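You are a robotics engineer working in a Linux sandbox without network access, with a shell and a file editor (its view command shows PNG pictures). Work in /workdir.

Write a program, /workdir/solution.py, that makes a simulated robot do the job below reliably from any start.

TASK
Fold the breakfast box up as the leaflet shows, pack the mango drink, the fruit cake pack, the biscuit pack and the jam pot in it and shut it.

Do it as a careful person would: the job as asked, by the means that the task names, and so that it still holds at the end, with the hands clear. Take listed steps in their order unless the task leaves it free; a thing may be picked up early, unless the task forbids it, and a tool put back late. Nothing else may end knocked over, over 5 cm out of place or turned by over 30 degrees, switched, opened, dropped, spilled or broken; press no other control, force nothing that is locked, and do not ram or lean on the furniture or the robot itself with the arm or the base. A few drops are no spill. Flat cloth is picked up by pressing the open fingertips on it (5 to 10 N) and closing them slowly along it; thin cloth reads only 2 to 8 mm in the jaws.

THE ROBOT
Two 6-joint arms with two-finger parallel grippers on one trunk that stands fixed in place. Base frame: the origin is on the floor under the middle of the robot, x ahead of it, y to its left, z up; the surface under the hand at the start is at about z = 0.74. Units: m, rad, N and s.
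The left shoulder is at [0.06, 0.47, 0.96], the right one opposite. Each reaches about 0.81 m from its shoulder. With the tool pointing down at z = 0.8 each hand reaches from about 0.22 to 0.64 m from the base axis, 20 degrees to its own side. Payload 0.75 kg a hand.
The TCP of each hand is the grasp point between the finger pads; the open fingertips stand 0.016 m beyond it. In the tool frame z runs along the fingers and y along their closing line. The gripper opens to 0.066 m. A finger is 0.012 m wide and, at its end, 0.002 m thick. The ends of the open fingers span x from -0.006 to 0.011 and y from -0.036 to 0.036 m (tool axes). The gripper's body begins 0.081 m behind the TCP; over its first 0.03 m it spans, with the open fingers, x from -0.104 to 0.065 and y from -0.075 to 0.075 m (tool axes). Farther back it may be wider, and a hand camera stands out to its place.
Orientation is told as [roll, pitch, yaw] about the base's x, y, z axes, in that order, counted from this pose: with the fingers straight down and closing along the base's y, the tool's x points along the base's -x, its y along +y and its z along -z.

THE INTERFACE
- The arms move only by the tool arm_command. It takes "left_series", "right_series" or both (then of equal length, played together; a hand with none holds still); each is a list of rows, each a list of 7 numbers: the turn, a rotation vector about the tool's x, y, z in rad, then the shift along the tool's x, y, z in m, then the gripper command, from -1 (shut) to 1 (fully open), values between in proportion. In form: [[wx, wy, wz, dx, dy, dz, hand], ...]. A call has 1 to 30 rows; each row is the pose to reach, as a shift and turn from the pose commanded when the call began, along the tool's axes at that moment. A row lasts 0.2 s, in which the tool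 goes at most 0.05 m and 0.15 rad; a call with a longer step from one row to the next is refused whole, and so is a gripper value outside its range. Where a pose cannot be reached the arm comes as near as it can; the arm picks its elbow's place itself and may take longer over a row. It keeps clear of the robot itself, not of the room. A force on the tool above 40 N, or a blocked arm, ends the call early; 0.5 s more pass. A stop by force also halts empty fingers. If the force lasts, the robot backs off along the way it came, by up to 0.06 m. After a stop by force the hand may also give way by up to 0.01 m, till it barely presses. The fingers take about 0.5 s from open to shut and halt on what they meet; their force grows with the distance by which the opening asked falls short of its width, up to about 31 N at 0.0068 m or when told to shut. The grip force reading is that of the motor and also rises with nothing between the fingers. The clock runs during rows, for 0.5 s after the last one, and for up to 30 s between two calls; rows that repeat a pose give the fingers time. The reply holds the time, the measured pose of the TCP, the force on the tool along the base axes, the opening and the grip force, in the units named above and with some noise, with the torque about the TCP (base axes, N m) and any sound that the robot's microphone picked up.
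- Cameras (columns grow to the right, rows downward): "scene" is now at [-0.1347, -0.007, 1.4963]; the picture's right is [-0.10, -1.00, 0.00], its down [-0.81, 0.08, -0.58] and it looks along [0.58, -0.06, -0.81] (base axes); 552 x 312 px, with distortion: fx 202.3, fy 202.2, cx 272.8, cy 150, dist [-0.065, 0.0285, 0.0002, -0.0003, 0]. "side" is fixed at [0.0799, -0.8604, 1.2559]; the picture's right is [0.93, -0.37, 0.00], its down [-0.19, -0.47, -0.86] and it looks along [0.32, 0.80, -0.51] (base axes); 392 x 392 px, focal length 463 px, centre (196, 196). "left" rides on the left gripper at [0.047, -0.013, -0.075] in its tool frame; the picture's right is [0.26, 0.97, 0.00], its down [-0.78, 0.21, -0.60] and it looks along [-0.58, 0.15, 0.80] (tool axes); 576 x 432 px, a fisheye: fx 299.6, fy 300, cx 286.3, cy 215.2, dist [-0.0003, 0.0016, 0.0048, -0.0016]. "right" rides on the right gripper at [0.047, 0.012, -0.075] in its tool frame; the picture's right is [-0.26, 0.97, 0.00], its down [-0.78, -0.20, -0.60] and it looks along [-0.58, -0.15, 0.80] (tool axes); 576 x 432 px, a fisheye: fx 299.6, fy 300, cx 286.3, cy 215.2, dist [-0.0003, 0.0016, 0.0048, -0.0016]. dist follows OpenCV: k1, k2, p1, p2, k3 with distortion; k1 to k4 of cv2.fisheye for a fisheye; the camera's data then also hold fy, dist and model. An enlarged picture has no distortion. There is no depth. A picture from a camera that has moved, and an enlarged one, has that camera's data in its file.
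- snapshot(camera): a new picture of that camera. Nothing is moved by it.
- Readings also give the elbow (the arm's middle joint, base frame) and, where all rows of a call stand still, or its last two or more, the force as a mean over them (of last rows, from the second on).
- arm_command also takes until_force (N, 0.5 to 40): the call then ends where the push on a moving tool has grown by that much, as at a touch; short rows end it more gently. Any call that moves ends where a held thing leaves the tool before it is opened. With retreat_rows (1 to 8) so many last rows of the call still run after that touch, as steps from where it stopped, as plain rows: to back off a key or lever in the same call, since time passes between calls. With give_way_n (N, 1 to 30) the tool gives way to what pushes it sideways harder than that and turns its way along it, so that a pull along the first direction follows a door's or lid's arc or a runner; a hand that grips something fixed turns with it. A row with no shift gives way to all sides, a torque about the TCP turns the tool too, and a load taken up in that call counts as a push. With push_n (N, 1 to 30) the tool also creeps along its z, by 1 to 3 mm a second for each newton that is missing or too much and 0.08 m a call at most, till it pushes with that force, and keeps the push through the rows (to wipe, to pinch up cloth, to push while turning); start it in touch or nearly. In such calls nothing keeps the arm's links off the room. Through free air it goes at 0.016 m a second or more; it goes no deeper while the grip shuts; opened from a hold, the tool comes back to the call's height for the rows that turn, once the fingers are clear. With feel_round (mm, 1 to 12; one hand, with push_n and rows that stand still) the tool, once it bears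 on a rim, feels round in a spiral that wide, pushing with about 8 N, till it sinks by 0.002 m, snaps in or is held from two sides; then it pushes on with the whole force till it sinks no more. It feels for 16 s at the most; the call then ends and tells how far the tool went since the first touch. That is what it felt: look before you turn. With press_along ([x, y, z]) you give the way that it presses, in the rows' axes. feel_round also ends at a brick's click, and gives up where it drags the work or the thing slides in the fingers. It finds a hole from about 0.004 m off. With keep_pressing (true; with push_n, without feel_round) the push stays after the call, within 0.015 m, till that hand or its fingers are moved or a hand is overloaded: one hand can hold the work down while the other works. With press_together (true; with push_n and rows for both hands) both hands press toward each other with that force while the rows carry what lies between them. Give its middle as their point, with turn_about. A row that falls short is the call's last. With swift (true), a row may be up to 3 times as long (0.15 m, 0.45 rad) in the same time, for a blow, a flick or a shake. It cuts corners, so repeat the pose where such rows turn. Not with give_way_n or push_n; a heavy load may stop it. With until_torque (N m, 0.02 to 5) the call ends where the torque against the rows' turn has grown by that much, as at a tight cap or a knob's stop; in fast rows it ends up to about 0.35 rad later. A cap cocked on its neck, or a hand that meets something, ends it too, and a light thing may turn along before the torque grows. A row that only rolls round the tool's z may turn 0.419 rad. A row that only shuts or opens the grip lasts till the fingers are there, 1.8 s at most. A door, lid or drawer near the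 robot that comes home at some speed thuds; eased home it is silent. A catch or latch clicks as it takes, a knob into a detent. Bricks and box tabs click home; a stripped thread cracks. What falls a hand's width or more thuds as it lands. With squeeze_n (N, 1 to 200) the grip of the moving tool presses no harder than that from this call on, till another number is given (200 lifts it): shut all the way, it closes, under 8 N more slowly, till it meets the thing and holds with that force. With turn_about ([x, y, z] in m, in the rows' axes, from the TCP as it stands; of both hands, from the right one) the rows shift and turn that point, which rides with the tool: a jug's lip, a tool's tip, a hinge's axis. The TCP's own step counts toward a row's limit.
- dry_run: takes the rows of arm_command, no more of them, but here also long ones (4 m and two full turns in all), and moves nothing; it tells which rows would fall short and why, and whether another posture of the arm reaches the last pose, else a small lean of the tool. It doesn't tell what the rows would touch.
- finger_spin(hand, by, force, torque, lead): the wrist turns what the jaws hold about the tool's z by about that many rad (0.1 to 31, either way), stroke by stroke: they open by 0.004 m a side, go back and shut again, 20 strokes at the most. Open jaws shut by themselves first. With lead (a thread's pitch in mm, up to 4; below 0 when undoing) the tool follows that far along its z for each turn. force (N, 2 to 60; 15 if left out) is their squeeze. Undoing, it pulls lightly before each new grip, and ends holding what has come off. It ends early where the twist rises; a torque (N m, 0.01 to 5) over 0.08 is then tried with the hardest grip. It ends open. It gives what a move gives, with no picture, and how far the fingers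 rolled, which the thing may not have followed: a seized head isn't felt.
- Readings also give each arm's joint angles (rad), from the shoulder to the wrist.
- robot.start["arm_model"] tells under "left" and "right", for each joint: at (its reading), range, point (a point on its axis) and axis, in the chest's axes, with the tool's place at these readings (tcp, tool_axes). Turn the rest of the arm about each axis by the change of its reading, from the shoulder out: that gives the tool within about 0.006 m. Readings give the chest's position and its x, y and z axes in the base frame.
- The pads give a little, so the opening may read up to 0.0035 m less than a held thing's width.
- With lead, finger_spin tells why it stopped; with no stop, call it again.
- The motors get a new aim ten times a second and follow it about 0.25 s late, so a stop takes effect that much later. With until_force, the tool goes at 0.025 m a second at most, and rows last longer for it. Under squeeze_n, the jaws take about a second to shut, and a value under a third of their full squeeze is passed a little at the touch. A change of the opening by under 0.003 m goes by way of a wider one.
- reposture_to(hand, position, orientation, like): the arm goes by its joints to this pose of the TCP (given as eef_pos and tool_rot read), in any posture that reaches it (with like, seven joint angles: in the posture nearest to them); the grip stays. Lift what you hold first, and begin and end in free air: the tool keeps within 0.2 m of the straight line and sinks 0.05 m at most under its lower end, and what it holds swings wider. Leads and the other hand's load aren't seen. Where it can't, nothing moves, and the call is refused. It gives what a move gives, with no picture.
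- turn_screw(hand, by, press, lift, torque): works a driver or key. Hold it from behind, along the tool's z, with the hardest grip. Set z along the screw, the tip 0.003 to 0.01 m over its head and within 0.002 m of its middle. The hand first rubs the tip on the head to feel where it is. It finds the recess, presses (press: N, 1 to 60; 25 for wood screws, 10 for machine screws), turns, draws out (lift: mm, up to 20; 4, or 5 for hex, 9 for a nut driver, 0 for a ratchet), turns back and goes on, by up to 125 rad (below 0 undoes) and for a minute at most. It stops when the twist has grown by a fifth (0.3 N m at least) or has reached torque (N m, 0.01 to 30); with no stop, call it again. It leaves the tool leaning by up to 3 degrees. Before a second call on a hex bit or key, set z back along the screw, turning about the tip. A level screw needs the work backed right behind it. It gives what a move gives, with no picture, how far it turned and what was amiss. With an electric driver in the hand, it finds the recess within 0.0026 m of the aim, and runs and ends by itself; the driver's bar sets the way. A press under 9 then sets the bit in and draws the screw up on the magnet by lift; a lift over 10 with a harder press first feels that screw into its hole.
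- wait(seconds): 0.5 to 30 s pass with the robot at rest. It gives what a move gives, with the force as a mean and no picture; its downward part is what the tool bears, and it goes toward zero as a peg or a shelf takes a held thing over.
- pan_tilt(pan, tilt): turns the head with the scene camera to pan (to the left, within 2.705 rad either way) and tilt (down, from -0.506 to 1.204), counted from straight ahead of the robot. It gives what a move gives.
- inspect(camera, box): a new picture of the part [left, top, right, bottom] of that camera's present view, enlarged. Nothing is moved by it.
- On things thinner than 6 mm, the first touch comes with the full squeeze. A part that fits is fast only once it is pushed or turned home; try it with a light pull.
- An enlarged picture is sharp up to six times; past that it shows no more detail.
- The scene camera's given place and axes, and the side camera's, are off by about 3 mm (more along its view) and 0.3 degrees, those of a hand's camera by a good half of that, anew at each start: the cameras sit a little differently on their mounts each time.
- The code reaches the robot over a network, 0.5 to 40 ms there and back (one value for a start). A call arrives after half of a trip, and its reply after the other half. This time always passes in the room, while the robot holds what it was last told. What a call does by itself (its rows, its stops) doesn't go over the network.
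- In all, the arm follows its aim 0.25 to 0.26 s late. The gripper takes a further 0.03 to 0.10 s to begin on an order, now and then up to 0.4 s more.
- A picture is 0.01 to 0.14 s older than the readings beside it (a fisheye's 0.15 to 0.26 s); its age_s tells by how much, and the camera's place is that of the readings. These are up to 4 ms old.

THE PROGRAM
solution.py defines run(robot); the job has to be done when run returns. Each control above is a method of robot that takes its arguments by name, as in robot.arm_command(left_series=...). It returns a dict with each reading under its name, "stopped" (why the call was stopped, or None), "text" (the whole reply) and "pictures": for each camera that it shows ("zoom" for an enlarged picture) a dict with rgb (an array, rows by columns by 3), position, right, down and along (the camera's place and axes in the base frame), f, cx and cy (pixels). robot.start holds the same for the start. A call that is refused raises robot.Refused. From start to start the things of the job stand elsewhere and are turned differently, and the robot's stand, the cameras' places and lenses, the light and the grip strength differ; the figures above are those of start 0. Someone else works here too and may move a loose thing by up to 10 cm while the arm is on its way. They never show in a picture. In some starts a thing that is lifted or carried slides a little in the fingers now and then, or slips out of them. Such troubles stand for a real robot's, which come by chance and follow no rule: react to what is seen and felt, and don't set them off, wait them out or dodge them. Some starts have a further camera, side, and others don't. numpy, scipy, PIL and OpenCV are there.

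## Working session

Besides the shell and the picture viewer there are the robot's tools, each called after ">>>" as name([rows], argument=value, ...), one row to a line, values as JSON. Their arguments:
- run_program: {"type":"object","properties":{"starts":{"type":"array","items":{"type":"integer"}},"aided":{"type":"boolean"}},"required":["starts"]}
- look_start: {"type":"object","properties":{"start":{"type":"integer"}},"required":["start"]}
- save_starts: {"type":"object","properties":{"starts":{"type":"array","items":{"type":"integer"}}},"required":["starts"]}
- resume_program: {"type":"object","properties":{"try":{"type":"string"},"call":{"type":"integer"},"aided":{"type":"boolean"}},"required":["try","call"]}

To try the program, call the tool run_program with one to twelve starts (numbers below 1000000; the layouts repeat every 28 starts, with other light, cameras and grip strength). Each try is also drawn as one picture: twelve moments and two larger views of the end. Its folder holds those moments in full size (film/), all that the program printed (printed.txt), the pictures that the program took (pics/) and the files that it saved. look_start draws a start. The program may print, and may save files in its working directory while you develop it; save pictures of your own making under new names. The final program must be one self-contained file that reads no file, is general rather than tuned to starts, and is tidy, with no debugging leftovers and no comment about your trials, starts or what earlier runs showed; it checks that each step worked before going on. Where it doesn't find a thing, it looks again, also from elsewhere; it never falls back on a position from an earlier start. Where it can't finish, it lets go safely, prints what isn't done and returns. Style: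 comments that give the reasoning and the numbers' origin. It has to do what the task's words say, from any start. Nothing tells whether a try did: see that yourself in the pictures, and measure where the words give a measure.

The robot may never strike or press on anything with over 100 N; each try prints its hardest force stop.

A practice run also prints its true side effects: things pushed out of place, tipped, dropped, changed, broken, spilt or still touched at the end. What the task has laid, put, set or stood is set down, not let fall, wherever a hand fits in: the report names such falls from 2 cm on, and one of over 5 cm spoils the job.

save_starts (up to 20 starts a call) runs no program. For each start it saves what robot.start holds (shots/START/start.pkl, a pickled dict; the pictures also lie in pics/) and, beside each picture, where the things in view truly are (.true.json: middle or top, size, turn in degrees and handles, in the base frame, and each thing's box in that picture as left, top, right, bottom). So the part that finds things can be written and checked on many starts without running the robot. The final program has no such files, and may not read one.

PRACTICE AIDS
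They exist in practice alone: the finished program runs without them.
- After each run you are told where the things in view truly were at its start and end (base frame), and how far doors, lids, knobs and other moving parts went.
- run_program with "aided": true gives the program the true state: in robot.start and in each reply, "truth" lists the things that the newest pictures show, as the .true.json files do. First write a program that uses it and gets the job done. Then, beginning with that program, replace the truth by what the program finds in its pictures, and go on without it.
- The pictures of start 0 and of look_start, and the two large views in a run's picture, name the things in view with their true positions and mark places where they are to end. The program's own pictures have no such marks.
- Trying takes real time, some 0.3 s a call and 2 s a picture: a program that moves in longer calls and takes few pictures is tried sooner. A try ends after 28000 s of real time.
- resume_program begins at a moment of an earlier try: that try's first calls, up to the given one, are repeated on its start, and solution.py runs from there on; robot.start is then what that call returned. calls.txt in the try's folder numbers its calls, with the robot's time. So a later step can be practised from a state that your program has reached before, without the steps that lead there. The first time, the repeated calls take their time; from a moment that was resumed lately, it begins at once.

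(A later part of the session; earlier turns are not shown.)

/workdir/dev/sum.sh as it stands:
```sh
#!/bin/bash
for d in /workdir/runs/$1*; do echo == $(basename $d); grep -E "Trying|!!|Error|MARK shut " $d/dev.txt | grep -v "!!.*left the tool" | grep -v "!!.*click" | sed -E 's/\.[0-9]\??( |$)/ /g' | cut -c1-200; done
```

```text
truly, at the end (base frame, m): breakfast box middle [0.396, 0.023, 0.741], turned 180.0 degrees; mango drink middle [0.435, 0.046, 0.759], turned 90.0 degrees; breakfast box inside top [0.396, 0.021, 0.743], turned 180.0 degrees; fruit cake pack middle [0.355, 0.044, 0.759], turned 90.0 degrees; biscuit pack middle [0.358, -0.029, 0.756], turned -180.0 degrees; jam pot middle [0.434, -0.041, 0.76], turned 48.0 degrees; breakfast box wall top middle [0.396, 0.112, 0.793], turned to 79.6 degrees (shut 90.0, open 0.0); breakfast box back wall middle [0.395, -0.068, 0.767], turned to 90.2 degrees (shut 90.0, open 0.0); breakfast box front wall middle [0.396, 0.115, 0.767], turned to 89.5 degrees (shut 90.0, open 0.0); breakfast box inner wall middle [0.396, 0.108, 0.769], turned to 99.5 degrees (shut 90.0, open 0.0); breakfast box lid flap middle [0.396, 0.105, 0.767], turned to 89.1 degrees (shut 90.0, open 0.0); breakfast box right back ear middle [0.327, -0.065, 0.767], turned to 89.7 degrees (shut 90.0, open 0.0); breakfast box left back ear middle [0.464, -0.065, 0.767], turned to 89.7 degrees (shut 90.0, open 0.0); breakfast box right front ear middle [0.328, 0.112, 0.767], turned to 89.6 degrees (shut 90.0, open 0.0); breakfast box left front ear middle [0.463, 0.112, 0.767], turned to 89.6 degrees (shut 90.0, open 0.0); breakfast box lid middle [0.396, 0.018, 0.79], turned to 91.2 degrees (shut 90.0, open 0.0)
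truly, parts that move: breakfast box wall top turns from 90 (shut) to 0 (open) degrees: -0 at the start, -0.3 to 97.1 on the way, 79.6 at the end; breakfast box front wall turns from 90 (shut) to 0 (open) degrees: -0 at the start, -0.1 to 90.5 on the way, 89.5 at the end; breakfast box inner wall turns from 90 (shut) to 0 (open) degrees: -0 at the start, -0.7 to 112.3 on the way, 99.5 at the end; breakfast box right front ear turns from 90 (shut) to 0 (open) degrees: -0 at the start, -0.1 to 150.3 on the way, 89.6 at the end; breakfast box lid turns from 90 (shut) to 0 (open) degrees: 0 at the start, -2.8 to 91.2 on the way, 91.2 at the end; breakfast box right lid wing turns from 90 (shut) to 0 (open) degrees: 0 at the start, -0.1 to 154.7 on the way, 90.3 at the end; breakfast box back wall turns from 90 (shut) to 0 (open) degrees: -0 at the start, -2.2 to 90.5 on the way, 90.2 at the end; breakfast box lid flap turns from 90 (shut) to 0 (open) degrees: 0 at the start, -29.7 to 109 on the way, 89.1 at the end

start 33: the program ran to its end; ended at 631 s after 360 calls; force stops 0; side effects: none; picture: runs/061_start33/film.png
truly, at the start (base frame, m): breakfast box middle [0.427, 0.185, 0.741], turned 177.0 degrees; mango drink middle [0.332, 0.451, 0.756], turned -160.0 degrees; breakfast box inside top [0.427, 0.183, 0.743], turned 177.0 degrees; fruit cake pack middle [0.493, 0.504, 0.756], turned 40.0 degrees; biscuit pack middle [0.44, -0.276, 0.753], turned 117.0 degrees; jam pot middle [0.572, -0.261, 0.757], turned -82.0 degrees; breakfast box inner wall middle [0.435, 0.359, 0.741], turned to -0.0 degrees (shut 90.0, open 0.0); breakfast box wall top middle [0.434, 0.331, 0.741], turned to -0.0 degrees (shut 90.0, open 0.0); breakfast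 box front wall middle [0.432, 0.302, 0.741], turned to -0.0 degrees (shut 90.0, open 0.0); breakfast box right front ear middle [0.31, 0.308, 0.741], turned to -0.0 degrees (shut 90.0, open 0.0); breakfast box left front ear middle [0.554, 0.296, 0.741], turned to -0.0 degrees (shut 90.0, open 0.0); breakfast box right lid wing middle [0.303, -0.042, 0.741], turned to 0.0 degrees (shut 90.0, open 0.0); breakfast box right back ear middle [0.299, 0.074, 0.741], turned to 0.0 degrees (shut 90.0, open 0.0); breakfast box right side middle [0.305, 0.191, 0.741], turned to 0.0 degrees (shut 90.0, open 0.0); breakfast box lid middle [0.415, -0.044, 0.741], turned to 0.0 degrees (shut 90.0, open 0.0); breakfast box left side middle [0.549, 0.179, 0.741], turned to 0.0 degrees (shut 90.0, open 0.0)
truly, at the end (base frame, m): breakfast box middle [0.391, 0.019, 0.741], turned 180.0 degrees; mango drink middle [0.43, 0.042, 0.759], turned -90.0 degrees; breakfast box inside top [0.391, 0.017, 0.743], turned 180.0 degrees; fruit cake pack middle [0.35, 0.043, 0.759], turned -91.0 degrees; biscuit pack middle [0.351, -0.033, 0.756], turned -1.0 degrees; jam pot middle [0.429, -0.04, 0.76], turned 148.0 degrees; breakfast box wall top middle [0.391, 0.108, 0.793], turned to 79.4 degrees (shut 90.0, open 0.0); breakfast box front wall middle [0.391, 0.111, 0.767], turned to 89.5 degrees (shut 90.0, open 0.0); breakfast box back wall middle [0.39, -0.073, 0.767], turned to 87.6 degrees (shut 90.0, open 0.0); breakfast box inner wall middle [0.391, 0.104, 0.769], turned to 99.7 degrees (shut 90.0, open 0.0); breakfast box lid flap middle [0.391, 0.099, 0.767], turned to 86.1 degrees (shut 90.0, open 0.0); breakfast box right front ear middle [0.324, 0.108, 0.767], turned to 89.6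 degrees (shut 90.0, open 0.0); breakfast box left front ear middle [0.458, 0.107, 0.767], turned to 89.6 degrees (shut 90.0, open 0.0); breakfast box right back ear middle [0.322, -0.069, 0.767], turned to 89.9 degrees (shut 90.0, open 0.0); breakfast box left back ear middle [0.458, -0.07, 0.767], turned to 89.5 degrees (shut 90.0, open 0.0); breakfast box lid middle [0.391, 0.012, 0.79], turned to 93.7 degrees (shut 90.0, open 0.0)
truly, parts that move: breakfast box inner wall turns from 90 (shut) to 0 (open) degrees: -0 at the start, -1.8 to 110.3 on the way, 99.7 at the end; breakfast box wall top turns from 90 (shut) to 0 (open) degrees: -0 at the start, -0.2 to 94.8 on the way, 79.4 at the end; breakfast box front wall turns from 90 (shut) to 0 (open) degrees: -0 at the start, -0 to 90.5 on the way, 89.5 at the end; breakfast box right front ear turns from 90 (shut) to 0 (open) degrees: -0 at the start, -0.7 to 152.6 on the way, 89.6 at the end; breakfast box left front ear turns from 90 (shut) to 0 (open) degrees: -0 at the start, -0.8 to 144.7 on the way, 89.6 at the end; breakfast box right lid wing turns from 90 (shut) to 0 (open) degrees: 0 at the start, 0 to 154.4 on the way, 90.3 at the end; breakfast box right back ear turns from 90 (shut) to 0 (open) degrees: 0 at the start, -0.7 to 157.5 on the way, 89.9 at the end; breakfast box right side turns from 90 (shut) to 0 (open) degrees: 0 at the start, 0 to 134.4 on the way, 88.7 at the end

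start 34: the program ran to its end; ended at 603 s after 340 calls; force stops 0; side effects: none; picture: runs/061_start34/film.png
truly, at the start (base frame, m): breakfast box middle [0.406, -0.122, 0.741], turned -11.0 degrees; mango drink middle [0.368, 0.458, 0.756], turned 133.0 degrees; breakfast box inside top [0.406, -0.121, 0.743], turned -11.0 degrees; fruit cake pack middle [0.505, 0.325, 0.756], turned -128.0 degrees; biscuit pack middle [0.3, -0.43, 0.753], turned -105.0 degrees; jam pot middle [0.389, -0.409, 0.757], turned -98.0 degrees; breakfast box left back ear middle [0.309, 0.016, 0.741], turned to 0.0 degrees (shut 90.0, open 0.0); breakfast box left lid wing middle [0.342, 0.128, 0.741], turned to 0.0 degrees (shut 90.0, open 0.0); breakfast box back wall middle [0.429, -0.008, 0.741], turned to -0.0 degrees (shut 90.0, open 0.0); breakfast box lid middle [0.451, 0.102, 0.741], turned to 0.0 degrees (shut 90.0, open 0.0); breakfast box wall top middle [0.377, -0.266, 0.741], turned to -0.0 degrees (shut 90.0, open 0.0); breakfast box front wall middle [0.383, -0.237, 0.741], turned to -0.0 degrees (shut 90.0, open 0.0); breakfast box inner wall middle [0.371, -0.294, 0.741], turned to -0.0 degrees (shut 90.0, open 0.0); breakfast box left side middle [0.286, -0.098, 0.741], turned to 0.0 degrees (shut 90.0, open 0.0); breakfast box left front ear middle [0.263, -0.214, 0.741], turned to -0.0 degrees (shut 90.0, open 0.0); breakfast box lid flap middle [0.472, 0.208, 0.741], turned to 0.0 degrees (shut 90.0, open 0.0)
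truly, at the end (base frame, m): breakfast box middle [0.395, -0.03, 0.741], turned 2.0 degrees; mango drink middle [0.434, 0.008, 0.759], turned -88.0 degrees; breakfast box inside top [0.395, -0.028, 0.743], turned 2.0 degrees; fruit cake pack middle [0.354, 0.006, 0.759], turned -88.0 degrees; biscuit pack middle [0.357, -0.07, 0.756], turned -178.0 degrees; jam pot middle [0.439, -0.078, 0.76], turned 137.0 degrees; breakfast box wall top middle [0.398, -0.119, 0.793], turned to 79.1 degrees (shut 90.0, open 0.0); breakfast box back wall middle [0.391, 0.062, 0.767], turned to 87.6 degrees (shut 90.0, open 0.0); breakfast box front wall middle [0.398, -0.122, 0.767], turned to 89.6 degrees (shut 90.0, open 0.0); breakfast box inner wall middle [0.398, -0.115, 0.769], turned to 99.9 degrees (shut 90.0, open 0.0); breakfast box lid flap middle [0.398, -0.11, 0.767], turned to 85.8 degrees (shut 90.0, open 0.0); breakfast box left back ear middle [0.323, 0.056, 0.767], turned to 89.6 degrees (shut 90.0, open 0.0); breakfast box right back ear middle [0.459, 0.061, 0.767], turned to 89.5 degrees (shut 90.0, open 0.0); breakfast box left front ear middle [0.331, -0.121, 0.767], turned to 89.6 degrees (shut 90.0, open 0.0); breakfast box right front ear middle [0.465, -0.116, 0.767], turned to 89.6 degrees (shut 90.0, open 0.0); breakfast box lid middle [0.394, -0.023, 0.79], turned to 93.9 degrees (shut 90.0, open 0.0)
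truly, parts that move: breakfast box left back ear turns from 90 (shut) to 0 (open) degrees: 0 at the start, -0.9 to 159 on the way, 89.6 at the end; breakfast box left lid wing turns from 90 (shut) to 0 (open) degrees: 0 at the start, -0.1 to 152.1 on the way, 88.9 at the end; breakfast box back wall turns from 90 (shut) to 0 (open) degrees: -0 at the start, -2.2 to 90.5 on the way, 87.6 at the end; breakfast box lid turns from 90 (shut) to 0 (open) degrees: 0 at the start, -2.8 to 93.9 on the way, 93.9 at the end; breakfast box wall top turns from 90 (shut) to 0 (open) degrees: -0 at the start, -0.2 to 93 on the way, 79.1 at the end; breakfast box front wall turns from 90 (shut) to 0 (open) degrees: -0 at the start, -0.1 to 90.5 on the way, 89.6 at the end; breakfast box inner wall turns from 90 (shut) to 0 (open) degrees: -0 at the start, -0 to 111.2 on the way, 99.9 at the end; breakfast box left side turns from 90 (shut) to 0 (open) degrees: 0 at the start, 0 to 134.7 on the way, 88.7 at the end

start 37: the program ran to its end; ended at 610 s after 345 calls; force stops 0; side effects: none; picture: runs/061_start37/film.png
truly, at the start (base frame, m): breakfast box middle [0.361, 0.012, 0.741], turned 159.0 degrees; mango drink middle [0.327, 0.35, 0.756], turned -116.0 degrees; breakfast box inside top [0.36, 0.01, 0.743], turned 159.0 degrees; fruit cake pack middle [0.487, 0.461, 0.756], turned -2.0 degrees; biscuit pack middle [0.421, -0.432, 0.753], turned -95.0 degrees; jam pot middle [0.556, -0.32, 0.757], turned 13.0 degrees; breakfast box right front ear middle [0.289, 0.165, 0.741], turned to -0.0 degrees (shut 90.0, open 0.0); breakfast box front wall middle [0.403, 0.121, 0.741], turned to -0.0 degrees (shut 90.0, open 0.0); breakfast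 box wall top middle [0.414, 0.148, 0.741], turned to -0.0 degrees (shut 90.0, open 0.0); breakfast box inner wall middle [0.424, 0.174, 0.741], turned to -0.0 degrees (shut 90.0, open 0.0); breakfast box right side middle [0.247, 0.056, 0.741], turned to 0.0 degrees (shut 90.0, open 0.0); breakfast box lid middle [0.278, -0.202, 0.741], turned to 0.0 degrees (shut 90.0, open 0.0); breakfast box back wall middle [0.318, -0.098, 0.741], turned to -0.0 degrees (shut 90.0, open 0.0); breakfast box left front ear middle [0.517, 0.077, 0.741], turned to -0.0 degrees (shut 90.0, open 0.0); breakfast box left lid wing middle [0.381, -0.246, 0.741], turned to 0.0 degrees (shut 90.0, open 0.0); breakfast box left back ear middle [0.432, -0.141, 0.741], turned to 0.0 degrees (shut 90.0, open 0.0)
truly, at the end (base frame, m): breakfast box middle [0.395, 0.023, 0.741], turned 180.0 degrees; mango drink middle [0.434, 0.043, 0.759], turned -90.0 degrees; breakfast box inside top [0.395, 0.021, 0.743], turned 180.0 degrees; fruit cake pack middle [0.353, 0.044, 0.759], turned -91.0 degrees; biscuit pack middle [0.355, -0.03, 0.756], turned -180.0 degrees; jam pot middle [0.436, -0.035, 0.76], turned 94.0 degrees; breakfast box wall top middle [0.395, 0.111, 0.793], turned to 79.1 degrees (shut 90.0, open 0.0); breakfast box front wall middle [0.395, 0.114, 0.767], turned to 89.6 degrees (shut 90.0, open 0.0); breakfast box back wall middle [0.395, -0.07, 0.767], turned to 87.6 degrees (shut 90.0, open 0.0); breakfast box inner wall middle [0.395, 0.107, 0.769], turned to 100.0 degrees (shut 90.0, open 0.0); breakfast box lid flap middle [0.395, 0.103, 0.769], turned to 86.5 degrees (shut 90.0, open 0.0); breakfast box right front ear middle [0.327, 0.111, 0.767], turned to 89.6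 degrees (shut 90.0, open 0.0); breakfast box left front ear middle [0.462, 0.111, 0.767], turned to 89.6 degrees (shut 90.0, open 0.0); breakfast box right back ear middle [0.326, -0.066, 0.767], turned to 89.9 degrees (shut 90.0, open 0.0); breakfast box left back ear middle [0.463, -0.066, 0.767], turned to 89.8 degrees (shut 90.0, open 0.0); breakfast box lid middle [0.395, 0.015, 0.791], turned to 93.3 degrees (shut 90.0, open 0.0)
truly, parts that move: breakfast box right front ear turns from 90 (shut) to 0 (open) degrees: -0 at the start, -0.1 to 151.5 on the way, 89.6 at the end; breakfast box front wall turns from 90 (shut) to 0 (open) degrees: -0 at the start, -0.1 to 90.6 on the way, 89.6 at the end; breakfast box wall top turns from 90 (shut) to 0 (open) degrees: -0 at the start, -0.7 to 91.2 on the way, 79.1 at the end; breakfast box inner wall turns from 90 (shut) to 0 (open) degrees: -0 at the start, -1.6 to 112.8 on the way, 100 at the end; breakfast box right side turns from 90 (shut) to 0 (open) degrees: 0 at the start, 0 to 132.4 on the way, 88.7 at the end; breakfast box lid turns from 90 (shut) to 0 (open) degrees: 0 at the start, -2.9 to 93.3 on the way, 93.3 at the end; breakfast box back wall turns from 90 (shut) to 0 (open) degrees: -0 at the start, -2.2 to 90.5 on the way, 87.6 at the end; breakfast box left front ear turns from 90 (shut) to 0 (open) degrees: -0 at the start, -1.4 to 144.2 on the way, 89.6 at the end

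start 38: the program ran to its end; ended at 592 s after 339 calls; force stops 0; side effects: none; picture: runs/061_start38/film.png
truly, at the start (base frame, m): breakfast box middle [0.374, 0.068, 0.741], turned -155.0 degrees; mango drink middle [0.298, 0.478, 0.756], turned 60.0 degrees; breakfast box inside top [0.374, 0.066, 0.743], turned -155.0 degrees; fruit cake pack middle [0.512, 0.349, 0.756], turned 18.0 degrees; biscuit pack middle [0.372, -0.36, 0.753], turned 133.0 degrees; jam pot middle [0.364, -0.505, 0.757], turned -141.0 degrees; breakfast box right back ear middle [0.312, -0.09, 0.741], turned to 0.0 degrees (shut 90.0, open 0.0); breakfast box right lid wing middle [0.37, -0.191, 0.741], turned to 0.0 degrees (shut 90.0, open 0.0); breakfast box back wall middle [0.423, -0.039, 0.741], turned to -0.0 degrees (shut 90.0, open 0.0); breakfast box lid middle [0.47, -0.141, 0.741], turned to 0.0 degrees (shut 90.0, open 0.0); breakfast box front wall middle [0.325, 0.174, 0.741], turned to -0.0 degrees (shut 90.0, open 0.0); breakfast box wall top middle [0.312, 0.2, 0.741], turned to -0.0 degrees (shut 90.0, open 0.0); breakfast box right side middle [0.263, 0.016, 0.741], turned to 0.0 degrees (shut 90.0, open 0.0); breakfast box inner wall middle [0.301, 0.226, 0.741], turned to -0.0 degrees (shut 90.0, open 0.0); breakfast box right front ear middle [0.214, 0.123, 0.741], turned to -0.0 degrees (shut 90.0, open 0.0); breakfast box left front ear middle [0.435, 0.225, 0.741], turned to -0.0 degrees (shut 90.0, open 0.0)
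truly, at the end (base frame, m): breakfast box middle [0.393, 0.025, 0.741], turned 180.0 degrees; mango drink middle [0.433, 0.045, 0.759], turned 89.0 degrees; breakfast box inside top [0.393, 0.024, 0.743], turned 180.0 degrees; fruit cake pack middle [0.353, 0.053, 0.759], turned 90.0 degrees; biscuit pack middle [0.357, -0.026, 0.756], turned -180.0 degrees; jam pot middle [0.434, -0.032, 0.76], turned -150.0 degrees; breakfast box wall top middle [0.393, 0.114, 0.793], turned to 80.6 degrees (shut 90.0, open 0.0); breakfast box front wall middle [0.393, 0.117, 0.767], turned to 89.5 degrees (shut 90.0, open 0.0); breakfast box back wall middle [0.392, -0.067, 0.767], turned to 87.7 degrees (shut 90.0, open 0.0); breakfast box inner wall middle [0.393, 0.11, 0.769], turned to 98.5 degrees (shut 90.0, open 0.0); breakfast box lid flap middle [0.393, 0.106, 0.766], turned to 85.8 degrees (shut 90.0, open 0.0); breakfast box left front ear middle [0.461, 0.113, 0.767], turned to 89.6 degrees (shut 90.0, open 0.0); breakfast box right back ear middle [0.324, -0.063, 0.767], turned to 89.9 degrees (shut 90.0, open 0.0); breakfast box left back ear middle [0.461, -0.063, 0.767], turned to 89.9 degrees (shut 90.0, open 0.0); breakfast box lid middle [0.393, 0.018, 0.79], turned to 94.0 degrees (shut 90.0, open 0.0); breakfast box right lid wing middle [0.301, 0.022, 0.77], turned to 89.2 degrees (shut 90.0, open 0.0)
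truly, parts that move: breakfast box right back ear turns from 90 (shut) to 0 (open) degrees: 0 at the start, -1.4 to 157.7 on the way, 89.9 at the end; breakfast box right lid wing turns from 90 (shut) to 0 (open) degrees: 0 at the start, -0.4 to 152.9 on the way, 89.2 at the end; breakfast box back wall turns from 90 (shut) to 0 (open) degrees: -0 at the start, -2.2 to 90.5 on the way, 87.7 at the end; breakfast box lid turns from 90 (shut) to 0 (open) degrees: 0 at the start, -2.7 to 94 on the way, 94 at the end; breakfast box front wall turns from 90 (shut) to 0 (open) degrees: -0 at the start, -0 to 90.5 on the way, 89.5 at the end; breakfast box wall top turns from 90 (shut) to 0 (open) degrees: -0 at the start, -0.1 to 97.1 on the way, 80.6 at the end; breakfast box right side turns from 90 (shut) to 0 (open) degrees: 0 at the start, 0 to 135.1 on the way, 88.7 at the end; breakfast box inner wall turns from 90 (shut) to 0 (open) degrees: -0 at the start, -0 to 110.3 on the way, 98.5 at the end

start 39: the program ran to its end; ended at 642 s after 365 calls; force stops 0; side effects: none; picture: runs/061_start39/film.png
truly, at the start (base frame, m): breakfast box middle [0.413, 0.111, 0.741], turned -173.0 degrees; mango drink middle [0.347, 0.474, 0.756], turned 40.0 degrees; breakfast box inside top [0.414, 0.11, 0.743], turned -173.0 degrees; fruit cake pack middle [0.345, 0.378, 0.756], turned -179.0 degrees; biscuit pack middle [0.513, -0.42, 0.753], turned -97.0 degrees; jam pot middle [0.405, -0.391, 0.757], turned -173.0 degrees; breakfast box front wall middle [0.399, 0.228, 0.741], turned to -0.0 degrees (shut 90.0, open 0.0); breakfast box right lid wing middle [0.33, -0.133, 0.741], turned to 0.0 degrees (shut 90.0, open 0.0); breakfast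 box wall top middle [0.396, 0.257, 0.741], turned to -0.0 degrees (shut 90.0, open 0.0); breakfast box inner wall middle [0.393, 0.285, 0.741], turned to -0.0 degrees (shut 90.0, open 0.0); breakfast box right front ear middle [0.278, 0.214, 0.741], turned to -0.0 degrees (shut 90.0, open 0.0); breakfast box right back ear middle [0.306, -0.019, 0.741], turned to 0.0 degrees (shut 90.0, open 0.0); breakfast box lid middle [0.441, -0.116, 0.741], turned to 0.0 degrees (shut 90.0, open 0.0); breakfast box right side middle [0.292, 0.097, 0.741], turned to 0.0 degrees (shut 90.0, open 0.0); breakfast box left front ear middle [0.521, 0.243, 0.741], turned to -0.0 degrees (shut 90.0, open 0.0); breakfast box back wall middle [0.427, -0.005, 0.741], turned to -0.0 degrees (shut 90.0, open 0.0)
truly, at the end (base frame, m): breakfast box middle [0.391, 0.021, 0.741], turned -180.0 degrees; mango drink middle [0.431, 0.042, 0.759], turned 90.0 degrees; breakfast box inside top [0.391, 0.019, 0.743], turned -180.0 degrees; fruit cake pack middle [0.352, 0.046, 0.759], turned 90.0 degrees; biscuit pack middle [0.347, -0.032, 0.756], turned -179.0 degrees; jam pot middle [0.432, -0.042, 0.76], turned 155.0 degrees; breakfast box wall top middle [0.391, 0.109, 0.793], turned to 74.9 degrees (shut 90.0, open 0.0); breakfast box front wall middle [0.391, 0.112, 0.767], turned to 89.7 degrees (shut 90.0, open 0.0); breakfast box back wall middle [0.392, -0.071, 0.767], turned to 90.3 degrees (shut 90.0, open 0.0); breakfast box inner wall middle [0.391, 0.105, 0.769], turned to 104.0 degrees (shut 90.0, open 0.0); breakfast box lid flap middle [0.391, 0.102, 0.765], turned to 88.4 degrees (shut 90.0, open 0.0); breakfast box left front ear middle [0.458, 0.109, 0.767], turned to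 89.6 degrees (shut 90.0, open 0.0); breakfast box right front ear middle [0.324, 0.109, 0.767], turned to 89.6 degrees (shut 90.0, open 0.0); breakfast box left back ear middle [0.46, -0.067, 0.767], turned to 89.8 degrees (shut 90.0, open 0.0); breakfast box right back ear middle [0.324, -0.068, 0.767], turned to 89.8 degrees (shut 90.0, open 0.0); breakfast box lid middle [0.391, 0.016, 0.789], turned to 91.9 degrees (shut 90.0, open 0.0)
truly, parts that move: breakfast box front wall turns from 90 (shut) to 0 (open) degrees: -0 at the start, -0 to 90.6 on the way, 89.7 at the end; breakfast box right lid wing turns from 90 (shut) to 0 (open) degrees: 0 at the start, 0 to 153.2 on the way, 89.6 at the end; breakfast box wall top turns from 90 (shut) to 0 (open) degrees: -0 at the start, -0.2 to 87.6 on the way, 74.9 at the end; breakfast box inner wall turns from 90 (shut) to 0 (open) degrees: -0 at the start, -0 to 116.5 on the way, 104 at the end; breakfast box right front ear turns from 90 (shut) to 0 (open) degrees: -0 at the start, -2.7 to 154.8 on the way, 89.6 at the end; breakfast box right back ear turns from 90 (shut) to 0 (open) degrees: 0 at the start, -2.7 to 159.9 on the way, 89.8 at the end; breakfast box lid turns from 90 (shut) to 0 (open) degrees: 0 at the start, -2.9 to 91.9 on the way, 91.9 at the end; breakfast box right side turns from 90 (shut) to 0 (open) degrees: 0 at the start, 0 to 135.8 on the way, 88.5 at the end

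start 40: the program ran to its end; ended at 680 s after 393 calls; force stops 0; side effects: none; picture: runs/061_start40/film.png
truly, at the start (base frame, m): breakfast box middle [0.417, 0.165, 0.741], turned 158.0 degrees; mango drink middle [0.322, 0.39, 0.756], turned -163.0 degrees; breakfast box inside top [0.416, 0.164, 0.743], turned 158.0 degrees; fruit cake pack middle [0.591, 0.371, 0.756], turned 124.0 degrees; biscuit pack middle [0.305, -0.286, 0.753], turned 43.0 degrees; jam pot middle [0.395, -0.323, 0.757], turned -144.0 degrees; breakfast box lid middle [0.332, -0.048, 0.741], turned to 0.0 degrees (shut 90.0, open 0.0); breakfast box right front ear middle [0.347, 0.32, 0.741], turned to -0.0 degrees (shut 90.0, open 0.0); breakfast box lid flap middle [0.292, -0.147, 0.741], turned to 0.0 degrees (shut 90.0, open 0.0); breakfast box left lid wing middle [0.435, -0.092, 0.741], turned to 0.0 degrees (shut 90.0, open 0.0); breakfast box right side middle [0.303, 0.211, 0.741], turned to 0.0 degrees (shut 90.0, open 0.0); breakfast box front wall middle [0.46, 0.274, 0.741], turned to -0.0 degrees (shut 90.0, open 0.0); breakfast box wall top middle [0.471, 0.301, 0.741], turned to -0.0 degrees (shut 90.0, open 0.0); breakfast box right lid wing middle [0.227, -0.009, 0.741], turned to 0.0 degrees (shut 90.0, open 0.0); breakfast box back wall middle [0.373, 0.056, 0.741], turned to -0.0 degrees (shut 90.0, open 0.0); breakfast box inner wall middle [0.481, 0.328, 0.741], turned to -0.0 degrees (shut 90.0, open 0.0)
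truly, at the end (base frame, m): breakfast box middle [0.391, 0.023, 0.741], turned -180.0 degrees; mango drink middle [0.432, 0.047, 0.759], turned -90.0 degrees; breakfast box inside top [0.391, 0.022, 0.743], turned -180.0 degrees; fruit cake pack middle [0.352, 0.043, 0.759], turned 90.0 degrees; biscuit pack middle [0.356, -0.028, 0.756], turned 0.0 degrees; jam pot middle [0.43, -0.04, 0.76], turned -64.0 degrees; breakfast box wall top middle [0.391, 0.112, 0.793], turned to 76.9 degrees (shut 90.0, open 0.0); breakfast box front wall middle [0.391, 0.115, 0.767], turned to 89.6 degrees (shut 90.0, open 0.0); breakfast box back wall middle [0.392, -0.068, 0.767], turned to 90.3 degrees (shut 90.0, open 0.0); breakfast box inner wall middle [0.391, 0.108, 0.769], turned to 102.1 degrees (shut 90.0, open 0.0); breakfast box lid flap middle [0.391, 0.105, 0.767], turned to 89.1 degrees (shut 90.0, open 0.0); breakfast box right front ear middle [0.324, 0.112, 0.767], turned to 89.6 degrees (shut 90.0, open 0.0); breakfast box right back ear middle [0.323, -0.065, 0.767], turned to 89.8 degrees (shut 90.0, open 0.0); breakfast box left front ear middle [0.459, 0.112, 0.767], turned to 89.6 degrees (shut 90.0, open 0.0); breakfast box left back ear middle [0.46, -0.065, 0.767], turned to 89.8 degrees (shut 90.0, open 0.0); breakfast box lid middle [0.391, 0.019, 0.79], turned to 91.2 degrees (shut 90.0, open 0.0)
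truly, parts that move: breakfast box lid turns from 90 (shut) to 0 (open) degrees: 0 at the start, -2.8 to 91.2 on the way, 91.2 at the end; breakfast box right front ear turns from 90 (shut) to 0 (open) degrees: -0 at the start, -0.7 to 153.8 on the way, 89.6 at the end; breakfast box lid flap turns from 90 (shut) to 0 (open) degrees: 0 at the start, -27.8 to 108.6 on the way, 89.1 at the end; breakfast box left lid wing turns from 90 (shut) to 0 (open) degrees: 0 at the start, 0 to 152 on the way, 89 at the end; breakfast box right side turns from 90 (shut) to 0 (open) degrees: 0 at the start, 0 to 134.4 on the way, 88.6 at the end; breakfast box front wall turns from 90 (shut) to 0 (open) degrees: -0 at the start, -0.1 to 90.6 on the way, 89.6 at the end; breakfast box wall top turns from 90 (shut) to 0 (open) degrees: -0 at the start, -1 to 93 on the way, 76.9 at the end; breakfast box right lid wing turns from 90 (shut) to 0 (open) degrees: 0 at the start, -0.6 to 154.1 on the way, 90.1 at the end
```

```bash
cd /workdir && dev/sum.sh 061 | head -70
```

```text
== 061_start28
MARK shut 371 643 front=89 top=79 inner=99 back=90 lid=91 flap=88 sideR=88 sideL=90 earBR=89 earBL=91 earFR=89 earFL=89 wingR=89 wingL=88 err[1 4 0.3]
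== 061_start30
Trying again: the near side still lies flat.
MARK shut 383 671 front=89 top=79 inner=99 back=87 lid=94 flap=85 sideR=91 sideL=88 earBR=89 earBL=89 earFR=89 earFL=89 wingR=89 wingL=89 err[ 7 -2 -0. ]
== 061_start31
MARK shut 380 650 front=89 top=79 inner=99 back=87 lid=93 flap=86 sideR=88 sideL=88 earBR=89 earBL=89 earFR=89 earFL=89 wingR=88 wingL=88 err[10.   3  0. ]
== 061_start32
MARK shut 342 594 front=89 top=79 inner=99 back=90 lid=91 flap=89 sideR=88 sideL=88 earBR=89 earBL=89 earFR=89 earFL=89 wingR=90 wingL=88 err[-1.   2  0.1]
== 061_start33
MARK shut 360 630 front=89 top=79 inner=99 back=87 lid=93 flap=86 sideR=88 sideL=91 earBR=89 earBL=89 earFR=89 earFL=89 wingR=90 wingL=89 err[3 6 0.8]
== 061_start34
MARK shut 340 602 front=89 top=79 inner=99 back=87 lid=93 flap=85 sideR=91 sideL=88 earBR=89 earBL=89 earFR=89 earFL=89 wingR=88 wingL=88 err[ 2 -2  0.1]
== 061_start36
Trying again: the tabs do not click into their slots.
Trying again: the box is not where it was.
Trying again: the box is not where it was.
Trying again: the box is not where it was.
Trying again: the box is not where it was.
experiment:1556 work:1454 attempt:1434 roll_front:955 brace:908 locate:702 Error Failed('the box is not where it was')
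== 061_start37
MARK shut 345 609 front=89 top=79 inner=100 back=87 lid=93 flap=86 sideR=88 sideL=88 earBR=89 earBL=89 earFR=89 earFL=89 wingR=89 wingL=89 err[-2  2  0.2]
== 061_start38
MARK shut 339 591 front=89 top=80 inner=98 back=87 lid=94 flap=85 sideR=88 sideL=88 earBR=89 earBL=89 earFR=89 earFL=89 wingR=89 wingL=87 err[ 0  1 -0.3]
== 061_start39
MARK shut 365 641 front=89 top=74 inner=104 back=90 lid=91 flap=88 sideR=88 sideL=88 earBR=89 earBL=89 earFR=89 earFL=89 wingR=89 wingL=88 err[1 5 0.2]
== 061_start40
MARK shut 393 679 front=89 top=76 inner=102 back=90 lid=91 flap=89 sideR=88 sideL=88 earBR=89 earBL=89 earFR=89 earFL=89 wingR=90 wingL=89 err[ 0 -0.  -0.1]
== 061_start54
Trying again: the tabs do not click into their slots.
Trying again: the right hand cannot reach [0.439 0.042 0.753] [ 0.9147  1.269   0.3779  0.0734  1.3081 -0.3995].
Trying again: the box is not where it was.
Trying again: the right hand cannot reach [0.444 0.01  0.842] [0.8913 1.2029 0.2091 0.0263 1.6317 0.2282].
Trying again: the right hand cannot reach [0.439 0.    0.847] [0.8873 1.0526 0.4895 0.0263 1.5073 0.2692].
experiment:1556 work:1454 attempt:1434 roll_front:955 brace:909 slide:770 travel:624 move:182 Error Failed('the right hand cannot reach [0.439 0.001 0.847] [0.8874 1.0561 0.4825 0.0263 1.5108 0.2693]'
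```

```bash
cd /workdir && cat src/f_fold.py
```

```text
HEEL = (-5, 0, 0)
X, Y = np.eye(3)[:2]
# Where the blank lies while each side is folded: ahead, toward its front (m) and turned (degrees).
PLACES = {'far': (0.374, 0.062, 10), 'near': (0.445, 0.04, 0), 'packing': (0.395, 0.02, 0)}


def spin(axis, degrees):
    return turn(axis, np.radians(degrees))


class Folder(Bench):
    def way(self, arm):
        """Toward this arm's shoulder along the box's y."""
        return 1 if arm is self.rear else -1

    def pressing(self, arm, x, y, z=CARD, force=0, heading=-85, lean=-25):
        heading *= self.way(arm)
        R = hand(heading) @ spin(Y, -lean)
        return self.at((x, y, z), R, 0, HEEL, -UP * force)

    def hold(self, arm, x, y, force, standby=0, **style):
        other = self.other(arm)
        self.travel({arm: [self.pressing(arm, x, y, z, f, **style) for z, f in ((12, 0), (CARD, 0), (CARD, force))],
                     other: [self.at((0, 260 * self.way(other), 100), hand(standby))]})

    def place(self, x, y, turned):
        """The box's pose with the middle of its base x ahead and y toward its front, turned by so many degrees."""
        box = self.box
        yaw = np.radians(90 + (90 + turned) * box.mirror)
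        return np.array([x, y * box.mirror, yaw + np.round((box.pose[2] - yaw) / (2 * np.pi)) * 2 * np.pi])

    def slide(self, goal, leeway=1):
        """Drags the blank to this pose under a fingertip of each hand, in short strokes, as the fingers slip on it."""
        box = self.box

        def finger(arm, spot, pose, force=0, up=0):
            tip = box.point((*spot, CARD + up), pose)
            return tip, hand(105 * arm.side, -5, 8 * arm.side), 0.0, -UP * force

        def ease(arm, spot):
            ends = [finger(arm, spot, pose) for pose in (box.pose, box.pose + stroke)]
            ahead = ends[0][0][0]
            x, y, _ = box.local(0.25 * ends[0][0] + 0.75 * ends[1][0])
            on_card = min(80 - abs(x), y + 197, 356 - y) / 70
            on_table = 10 * (ahead - box.point((0, 70, 0))[0]) + 0.3
            return (min(0.15, on_card, on_table, 2 * (0.58 - ahead), *(arm.margin(*end[:2]) for end in ends))
                    + abs(spot[1]) / 1e4 - abs(spot[0]) / 1e5)

        for attempt in range(14):
            missing = goal - box.pose
            self.note('missing', np.round(missing * [1000, 1000, 57.3]))
            if (abs(missing) < leeway * np.array([0.005, 0.008, 0.03])).all():
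                return
            stroke = missing * min(1.2, 0.07 / (np.linalg.norm(missing[:2]) + 0.25 * abs(missing[2])))
            chosen = {arm: max(((x, y) for x in range(-60, 61, 20) for y in (-175, -120, -60, 120, 180, 240, 300, 335)
                                if y * self.way(arm) > 0), key=lambda spot: ease(arm, spot)) for arm in self.arms}
            self.travel({arm: [finger(arm, spot, box.pose, force, up) for force, up in ((0, 10), (0, 0), (10, 0))]
                         for arm, spot in chosen.items()}, height=15 if attempt and not any(box.angles.values()) else 90)
            paths = {}
            for arm, spot in chosen.items():
                paths[arm] = [finger(arm, spot, box.pose + stroke * u, 10) for u in (0.25, 0.5, 0.75, 1)]
                drag = 5 * unit(paths[arm][-1][0] - paths[arm][0][0])
                paths[arm] = [(tip, R, gap, push + drag) for tip, R, gap, push in paths[arm]]
            self.move(paths, step=0.012)
            self.move({arm: [self.raised(arm, 15)] for arm in self.arms})
            search_box(box, self.look_around(), box.pose[2] + stroke[2] * np.linspace(0, 1, 6))
            self.locate()
        raise Failed('the box does not slide')

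    def other(self, arm):
        return self.fore if arm is self.rear else self.rear

    def lift_edge(self, arm, name, crease, edge, along, heading, push):
        """Raises a flat panel to 72 degrees; returns the spot of the finger that it then leans on."""
        _, hinge, way, _ = PANELS[crease]
        edge, inward = np.array([*edge, 0.0]), -np.array([*way, 0.0])
        radius = np.dot(edge[:2] - hinge, way)
        upright = hand(heading)
        corner, face = upright.T @ (5 * along - 33 * inward), upright.T @ (-33 * inward)

        def axes(lean, pitch, yaw):
            return (spin(np.cross(along, inward), yaw) @ spin(np.cross(inward, UP), lean)
                    @ spin(np.cross(along, UP), pitch) @ upright)

        def walk(depth, z, lean=11, pitch=-3, yaw=12, share=1.0, down=0):
            return self.at(edge + depth * inward + (floor + z) * UP, axes(lean, pitch, yaw), OPEN, corner,
                           inward * share * push - UP * down)

        floor, lift = 0, (4.5, 3, 6)[self.tries % 3]
        self.travel({arm: [walk(-7.5, 50, share=0)] * 2}, height=self.headroom())
        self.locate(arm)
        self.move({arm: [walk(-7.5, z, share=0) for z in (8, 3)] + [walk(-7.5, 0, share=0, down=3)]})
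        self.move({arm: [walk(1, 0, share=0.1, down=4), walk(1, 0, down=3), walk(1, 0, down=2)]}, step=0.005)
        self.say(arm, 'felt', corner)
        floor = np.clip(self.where(arm, corner)[2], -3, 1.5)
        self.move({arm: [walk(1, 0.55 * lift, pitch=8), walk(1, lift, pitch=20)]}, swing=0.06)
        self.move({arm: [walk(1, lift, 13, 20, -4), walk(1, lift, 22, 20, -8)]}, swing=0.06)
        self.say(arm, 'hooked', corner)
        self.move({arm: [walk(1 + radius * (1 - np.cos(a)), radius * np.sin(a), 22, 20, -8)
                         for a in np.radians([14, 21, 28])]}, step=0.004)
        self.say(arm, 'arc', corner)
        path = []
        for angle, over, lean, pitch, share in ((36, 6, 22, 15, 0.8), (46, 12, 22, 10, 0.6), (58, 17, 20, 5, 0.5),
                                                (72, 18, 15, 0, 0.4)):
            R = axes(lean, pitch, -0.4 * pitch)
            tip = self.box.folded(name, edge, **{crease: angle}) + R[:, 2] * over
            path.append(self.at(tip, R, OPEN, face, inward * share * push))
        self.move({arm: path}, step=0.008)
        self.say(arm, 'up', face)
        return face

    def settle(self, arm, rows=0):
        for _ in range(2):
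            self.move({arm: [(*arm.aim, arm.gap, arm.push + (arm.aim[0] - arm.tip) * 700)]}, hold=rows)

    def expect_card(self, arm, name):
        self.say(arm, 'has ' + name)
        if arm.opening < 0.001:
            raise Failed(f'the {name} is not between the fingers')

    def fold_side(self, side):
        s, name, arm = SIDES[side], side + ' side', self.fore
        y, (ahead, aside, turned) = -62, PLACES[side]
        self.slide(self.place(ahead - 0.014 * (self.tries % 2), aside, turned))
        self.hold(self.rear, -15, 38, 26, standby=-60 * s)
        face = self.lift_edge(arm, name, name, (146.5 * s, y), -s * Y, -90 * s, 10)

        def behind(angle, radius=38, force=0):
            point, normal = self.box.underside(name, ((96.5 + radius) * s, y), **{name: angle})
            return self.at(point, hand(-90 * s, 0, -12), OPEN, face, normal * force)

        self.move({arm: [behind(92, force=5)]}, step=0.015)
        self.box.angles[name] = 88
        self.locate(creases=[name])
        self.move({arm: [behind(112, force=6), behind(131, force=6)]}, step=0.015)
        self.settle(arm, 10)
        self.say(arm, 'over', face)
        self.box.angles[name] = 128
        self.confirm([self.box_view()], f'the {name} still lies flat', **{name: 0})
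        self.move({arm: [behind(95), behind(62), behind(62, 70)]}, step=0.02)
        self.box.angles[name] = 75

    def fold_ear(self, arm, side):
        s, w = SIDES[side], self.way(arm)
        name = side + (' back ear' if arm is self.rear else ' front ear')
        R = self.stirring(arm, s)

        def behind(angle, force=0, up=0):
            point, normal = self.box.underside(name, ((96.5 + 42) * s, (88 + 36) * w), **{name: angle})
            return self.at(point - 7 * normal + up * UP, R, spot=(0, 0, -12), push=normal * force)

        self.travel({arm: [behind(-25, up=50)] * 2})
        self.locate(arm)
        self.move({arm: [behind(-25)] + [behind(a, 2) for a in range(0, 151, 15)]}, step=0.012)
        self.settle(arm, 10)
        self.say(arm, name)
        self.move({arm: [behind(a) for a in (120, 90, 65)] + [behind(65, up=50)] * 2}, step=0.02)
        self.box.angles.update({name: 86, side + ' side': 66})
        self.confirm(self.locate(arm), f'the {name} still stands out', **{name: 0})

    def fold_ears(self, side):
        if self.tries:
            self.slide(self.place(*PLACES[side]), leeway=3)
            self.hold(self.rear, -15, 38, 20)
        self.fold_ear(self.fore, side)
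        self.hold(self.fore, -15, -60, 12, 30)
        self.fold_ear(self.rear, side)
        self.straighten(side)

    def straighten(self, side):
        s, name, arm = SIDES[side], side + ' side', self.rear

        def behind(angle, up=0, force=0):
            point, normal = self.box.underside(name, (146.5 * s, 76), **{name: angle})
            return self.at(point + 8 * s * X + up * UP, self.stirring(arm, s), spot=(0, 0, -10), push=normal * force)

        self.move({arm: [behind(52, 50), behind(52), behind(70), behind(92, force=3)]}, step=0.02, hold=2)
        self.say(arm, 'straight')
        self.move({arm: [behind(72, 12), behind(60, 45)]}, step=0.015)
        self.box.angles[name] = 75

    def stirring(self, arm, s):
        w = self.way(arm)
        return hand(45, 16, 22) if s < 0 < w else hand(30 * w, 0, 17 * w)

    def bracing(self, side, z=CARD, force=0, shut=0.0, out=0):
        s, upright = SIDES[side], hand(-90)
        lean = 12 if s > 0 else 25
        gap = OPEN + shut * (34 * np.cos(np.radians(lean)) + 48.5 * np.sin(np.radians(lean)) - 8 - OPEN)
        return self.at(((64 + out) * s, 40, z), spin(Y, -s * lean) @ spin(X, -20) @ upright, gap,
                       upright.T @ (-s * gap / 2, 5, 0), -UP * force)

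    def brace(self, side):
        self.move({arm: [self.raised(arm, 100)] for arm in self.arms})
        self.locate(creases=['far side', 'near side'])
        self.slide(self.place(*PLACES['near']), leeway=5)
        self.travel({self.rear: [self.bracing(side, 8, out=12), self.bracing(side, 8), self.bracing(side), self.bracing(side, force=22)],
                     self.fore: [self.at((0, -260, 100), hand(0))]}, height=self.headroom())
        self.move({self.rear: [self.bracing(side, force=22, shut=u / 6) for u in range(1, 7) for _ in range(2)]})
        self.box.angles[side + ' side'] = 90
        self.say(self.rear, 'braced')
        self.locate(creases=[side + ' side'])
        self.note('side', self.box.angles[side + ' side'])
        if self.box.angles[side + ' side'] < 78:
            raise Failed('the far side does not stand upright')

    def fold_front(self):
        arm = self.fore
        self.brace('far')
        self.lift_edge(arm, 'inner', 'front', (0, -197), X, 0, 9)

        def clamp(front, bend, gap=0):
            point, normal = self.box.underside('inner', (0, -142.5), front=front, top=bend, inner=0)
            return self.at(point + normal * max(gap, CARD) / 2, hand(0, 0, front + bend - 90), gap)

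        self.move({arm: [clamp(74, 2, gap) for gap in np.linspace(1000 * arm.gap, 16, 5)]}, step=0.02)
        self.settle(arm)
        self.move({arm: [(*clamp(74, 2, gap)[:3], arm.push) for gap in (11, 6, 0)]}, hold=2)
        self.expect_card(arm, 'front')
        self.move({arm: [clamp(*state) for state in ((68, 22), (52, 45), (32, 70), (18, 88), (14, 98))]},
                  step=0.01, swing=0.08, hold=12)
        self.say(arm, 'bent')
        self.move({arm: [clamp(28, 78), clamp(48, 42), clamp(48, 42, 16)]}, step=0.015, hold=1)
        self.say(arm, 'back')
        tip, R = arm.aim
        self.move({arm: [(tip, R, 0.05), (tip - 0.065 * R[:, 2], R, 0.066)]})
        self.box.angles.update(front=37, top=48)

    def roll_front(self):
        arm = self.fore

        def backing(y, z, lean=45, gap=42, force=0):
            return self.at((0, y, z), hand(0, 0, -lean), gap, (0, gap / 2, 0), Y * force)

        def over(bend, force, radius=35):
            lean = np.interp(bend, (90, 160), (35, -10))
            point, _ = self.box.underside('inner', (0, -149.5 - radius), front=90, top=min(bend, 85), inner=max(bend - 85, 0))
            gap = (point[1] + 92) / np.cos(np.radians(lean))
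            return self.at(point, hand(0, 0, -lean), gap, (0, -gap / 2, 0), 10 * Y - force * UP)

        if self.tries:
            self.brace('far')
        self.travel({arm: [backing(-192, 39)]}, height=100)
        self.locate(creases=['front', 'top'])
        self.move({arm: [backing(y, 42, force=force) for y, force in ((-135, 1), (-116, 2), (-105, 4), (-92, 10))]}, step=0.012)
        self.say(arm, 'backed', (0, 21, 0))
        for row in ((95, 6), (72, 0)):
            self.move({arm: [over(*row)]}, step=0.008, hold=2)
            self.say(arm, row)
        bend = 95
        for _ in range(10):
            self.move({arm: [over(bend + 12, 14)]}, step=0.008, hold=5)
            _, y, z = self.where(arm, (0, -500 * arm.opening, 0))
            bend = 90 + np.degrees(np.arctan2(55 - z, y + 84))
            self.say(arm, round(bend), (0, -500 * arm.opening, 0))
            if bend > 120:
                break
        self.move({arm: [over(145, 3, 38), over(155, 0, 41), over(160, 0, 41)]}, step=0.004, hold=3)
        self.say(arm, 'rolled', (0, -500 * arm.opening, 0))
        self.move({arm: [self.at((0, -86, 14), hand(0, 0, 8), push=4 * UP)]}, hold=5)
        self.say(arm, 'pinched')
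        self.seat_tabs()

    def on_wall(self, z=20, gap=0, tilt=0, force=0):
        R, pivot = spin(X, tilt), np.array([0, -93, 0])
        return self.at(pivot + R @ (0, 5, z), R @ hand(0), gap, push=-force * UP)

    def seat_tabs(self):
        arm = self.fore
        self.move({arm: [self.on_wall(24)]}, hold=2)
        self.move({self.rear: [self.bracing('far', 6, 0, 1)] + [self.bracing('far', z) for z in (6, 6, 90)]
                   + [self.at((0, 300, 120), hand(0))]})
        for force in (18, 19, 20, 22, 23, 23, 23, 23):
            self.move({arm: [self.on_wall(24, 4), self.on_wall(18, 4, force=8), self.on_wall(14, 4, force=force)]}, step=0.004, hold=3)
            self.say(arm, 'seated')
            self.move({arm: [self.on_wall(14, 4), self.on_wall(14, 4), self.on_wall(14, 13), self.on_wall(24, 13)]}, hold=1)
            if self.clicks >= 2:
                break
        else:
            raise Failed('the tabs do not click into their slots')
        self.box.angles.update({'front': 90, 'top': 82, 'inner': 98, 'near side': 89, 'far side': 89,
                                'near front ear': 90, 'far front ear': 90})
```

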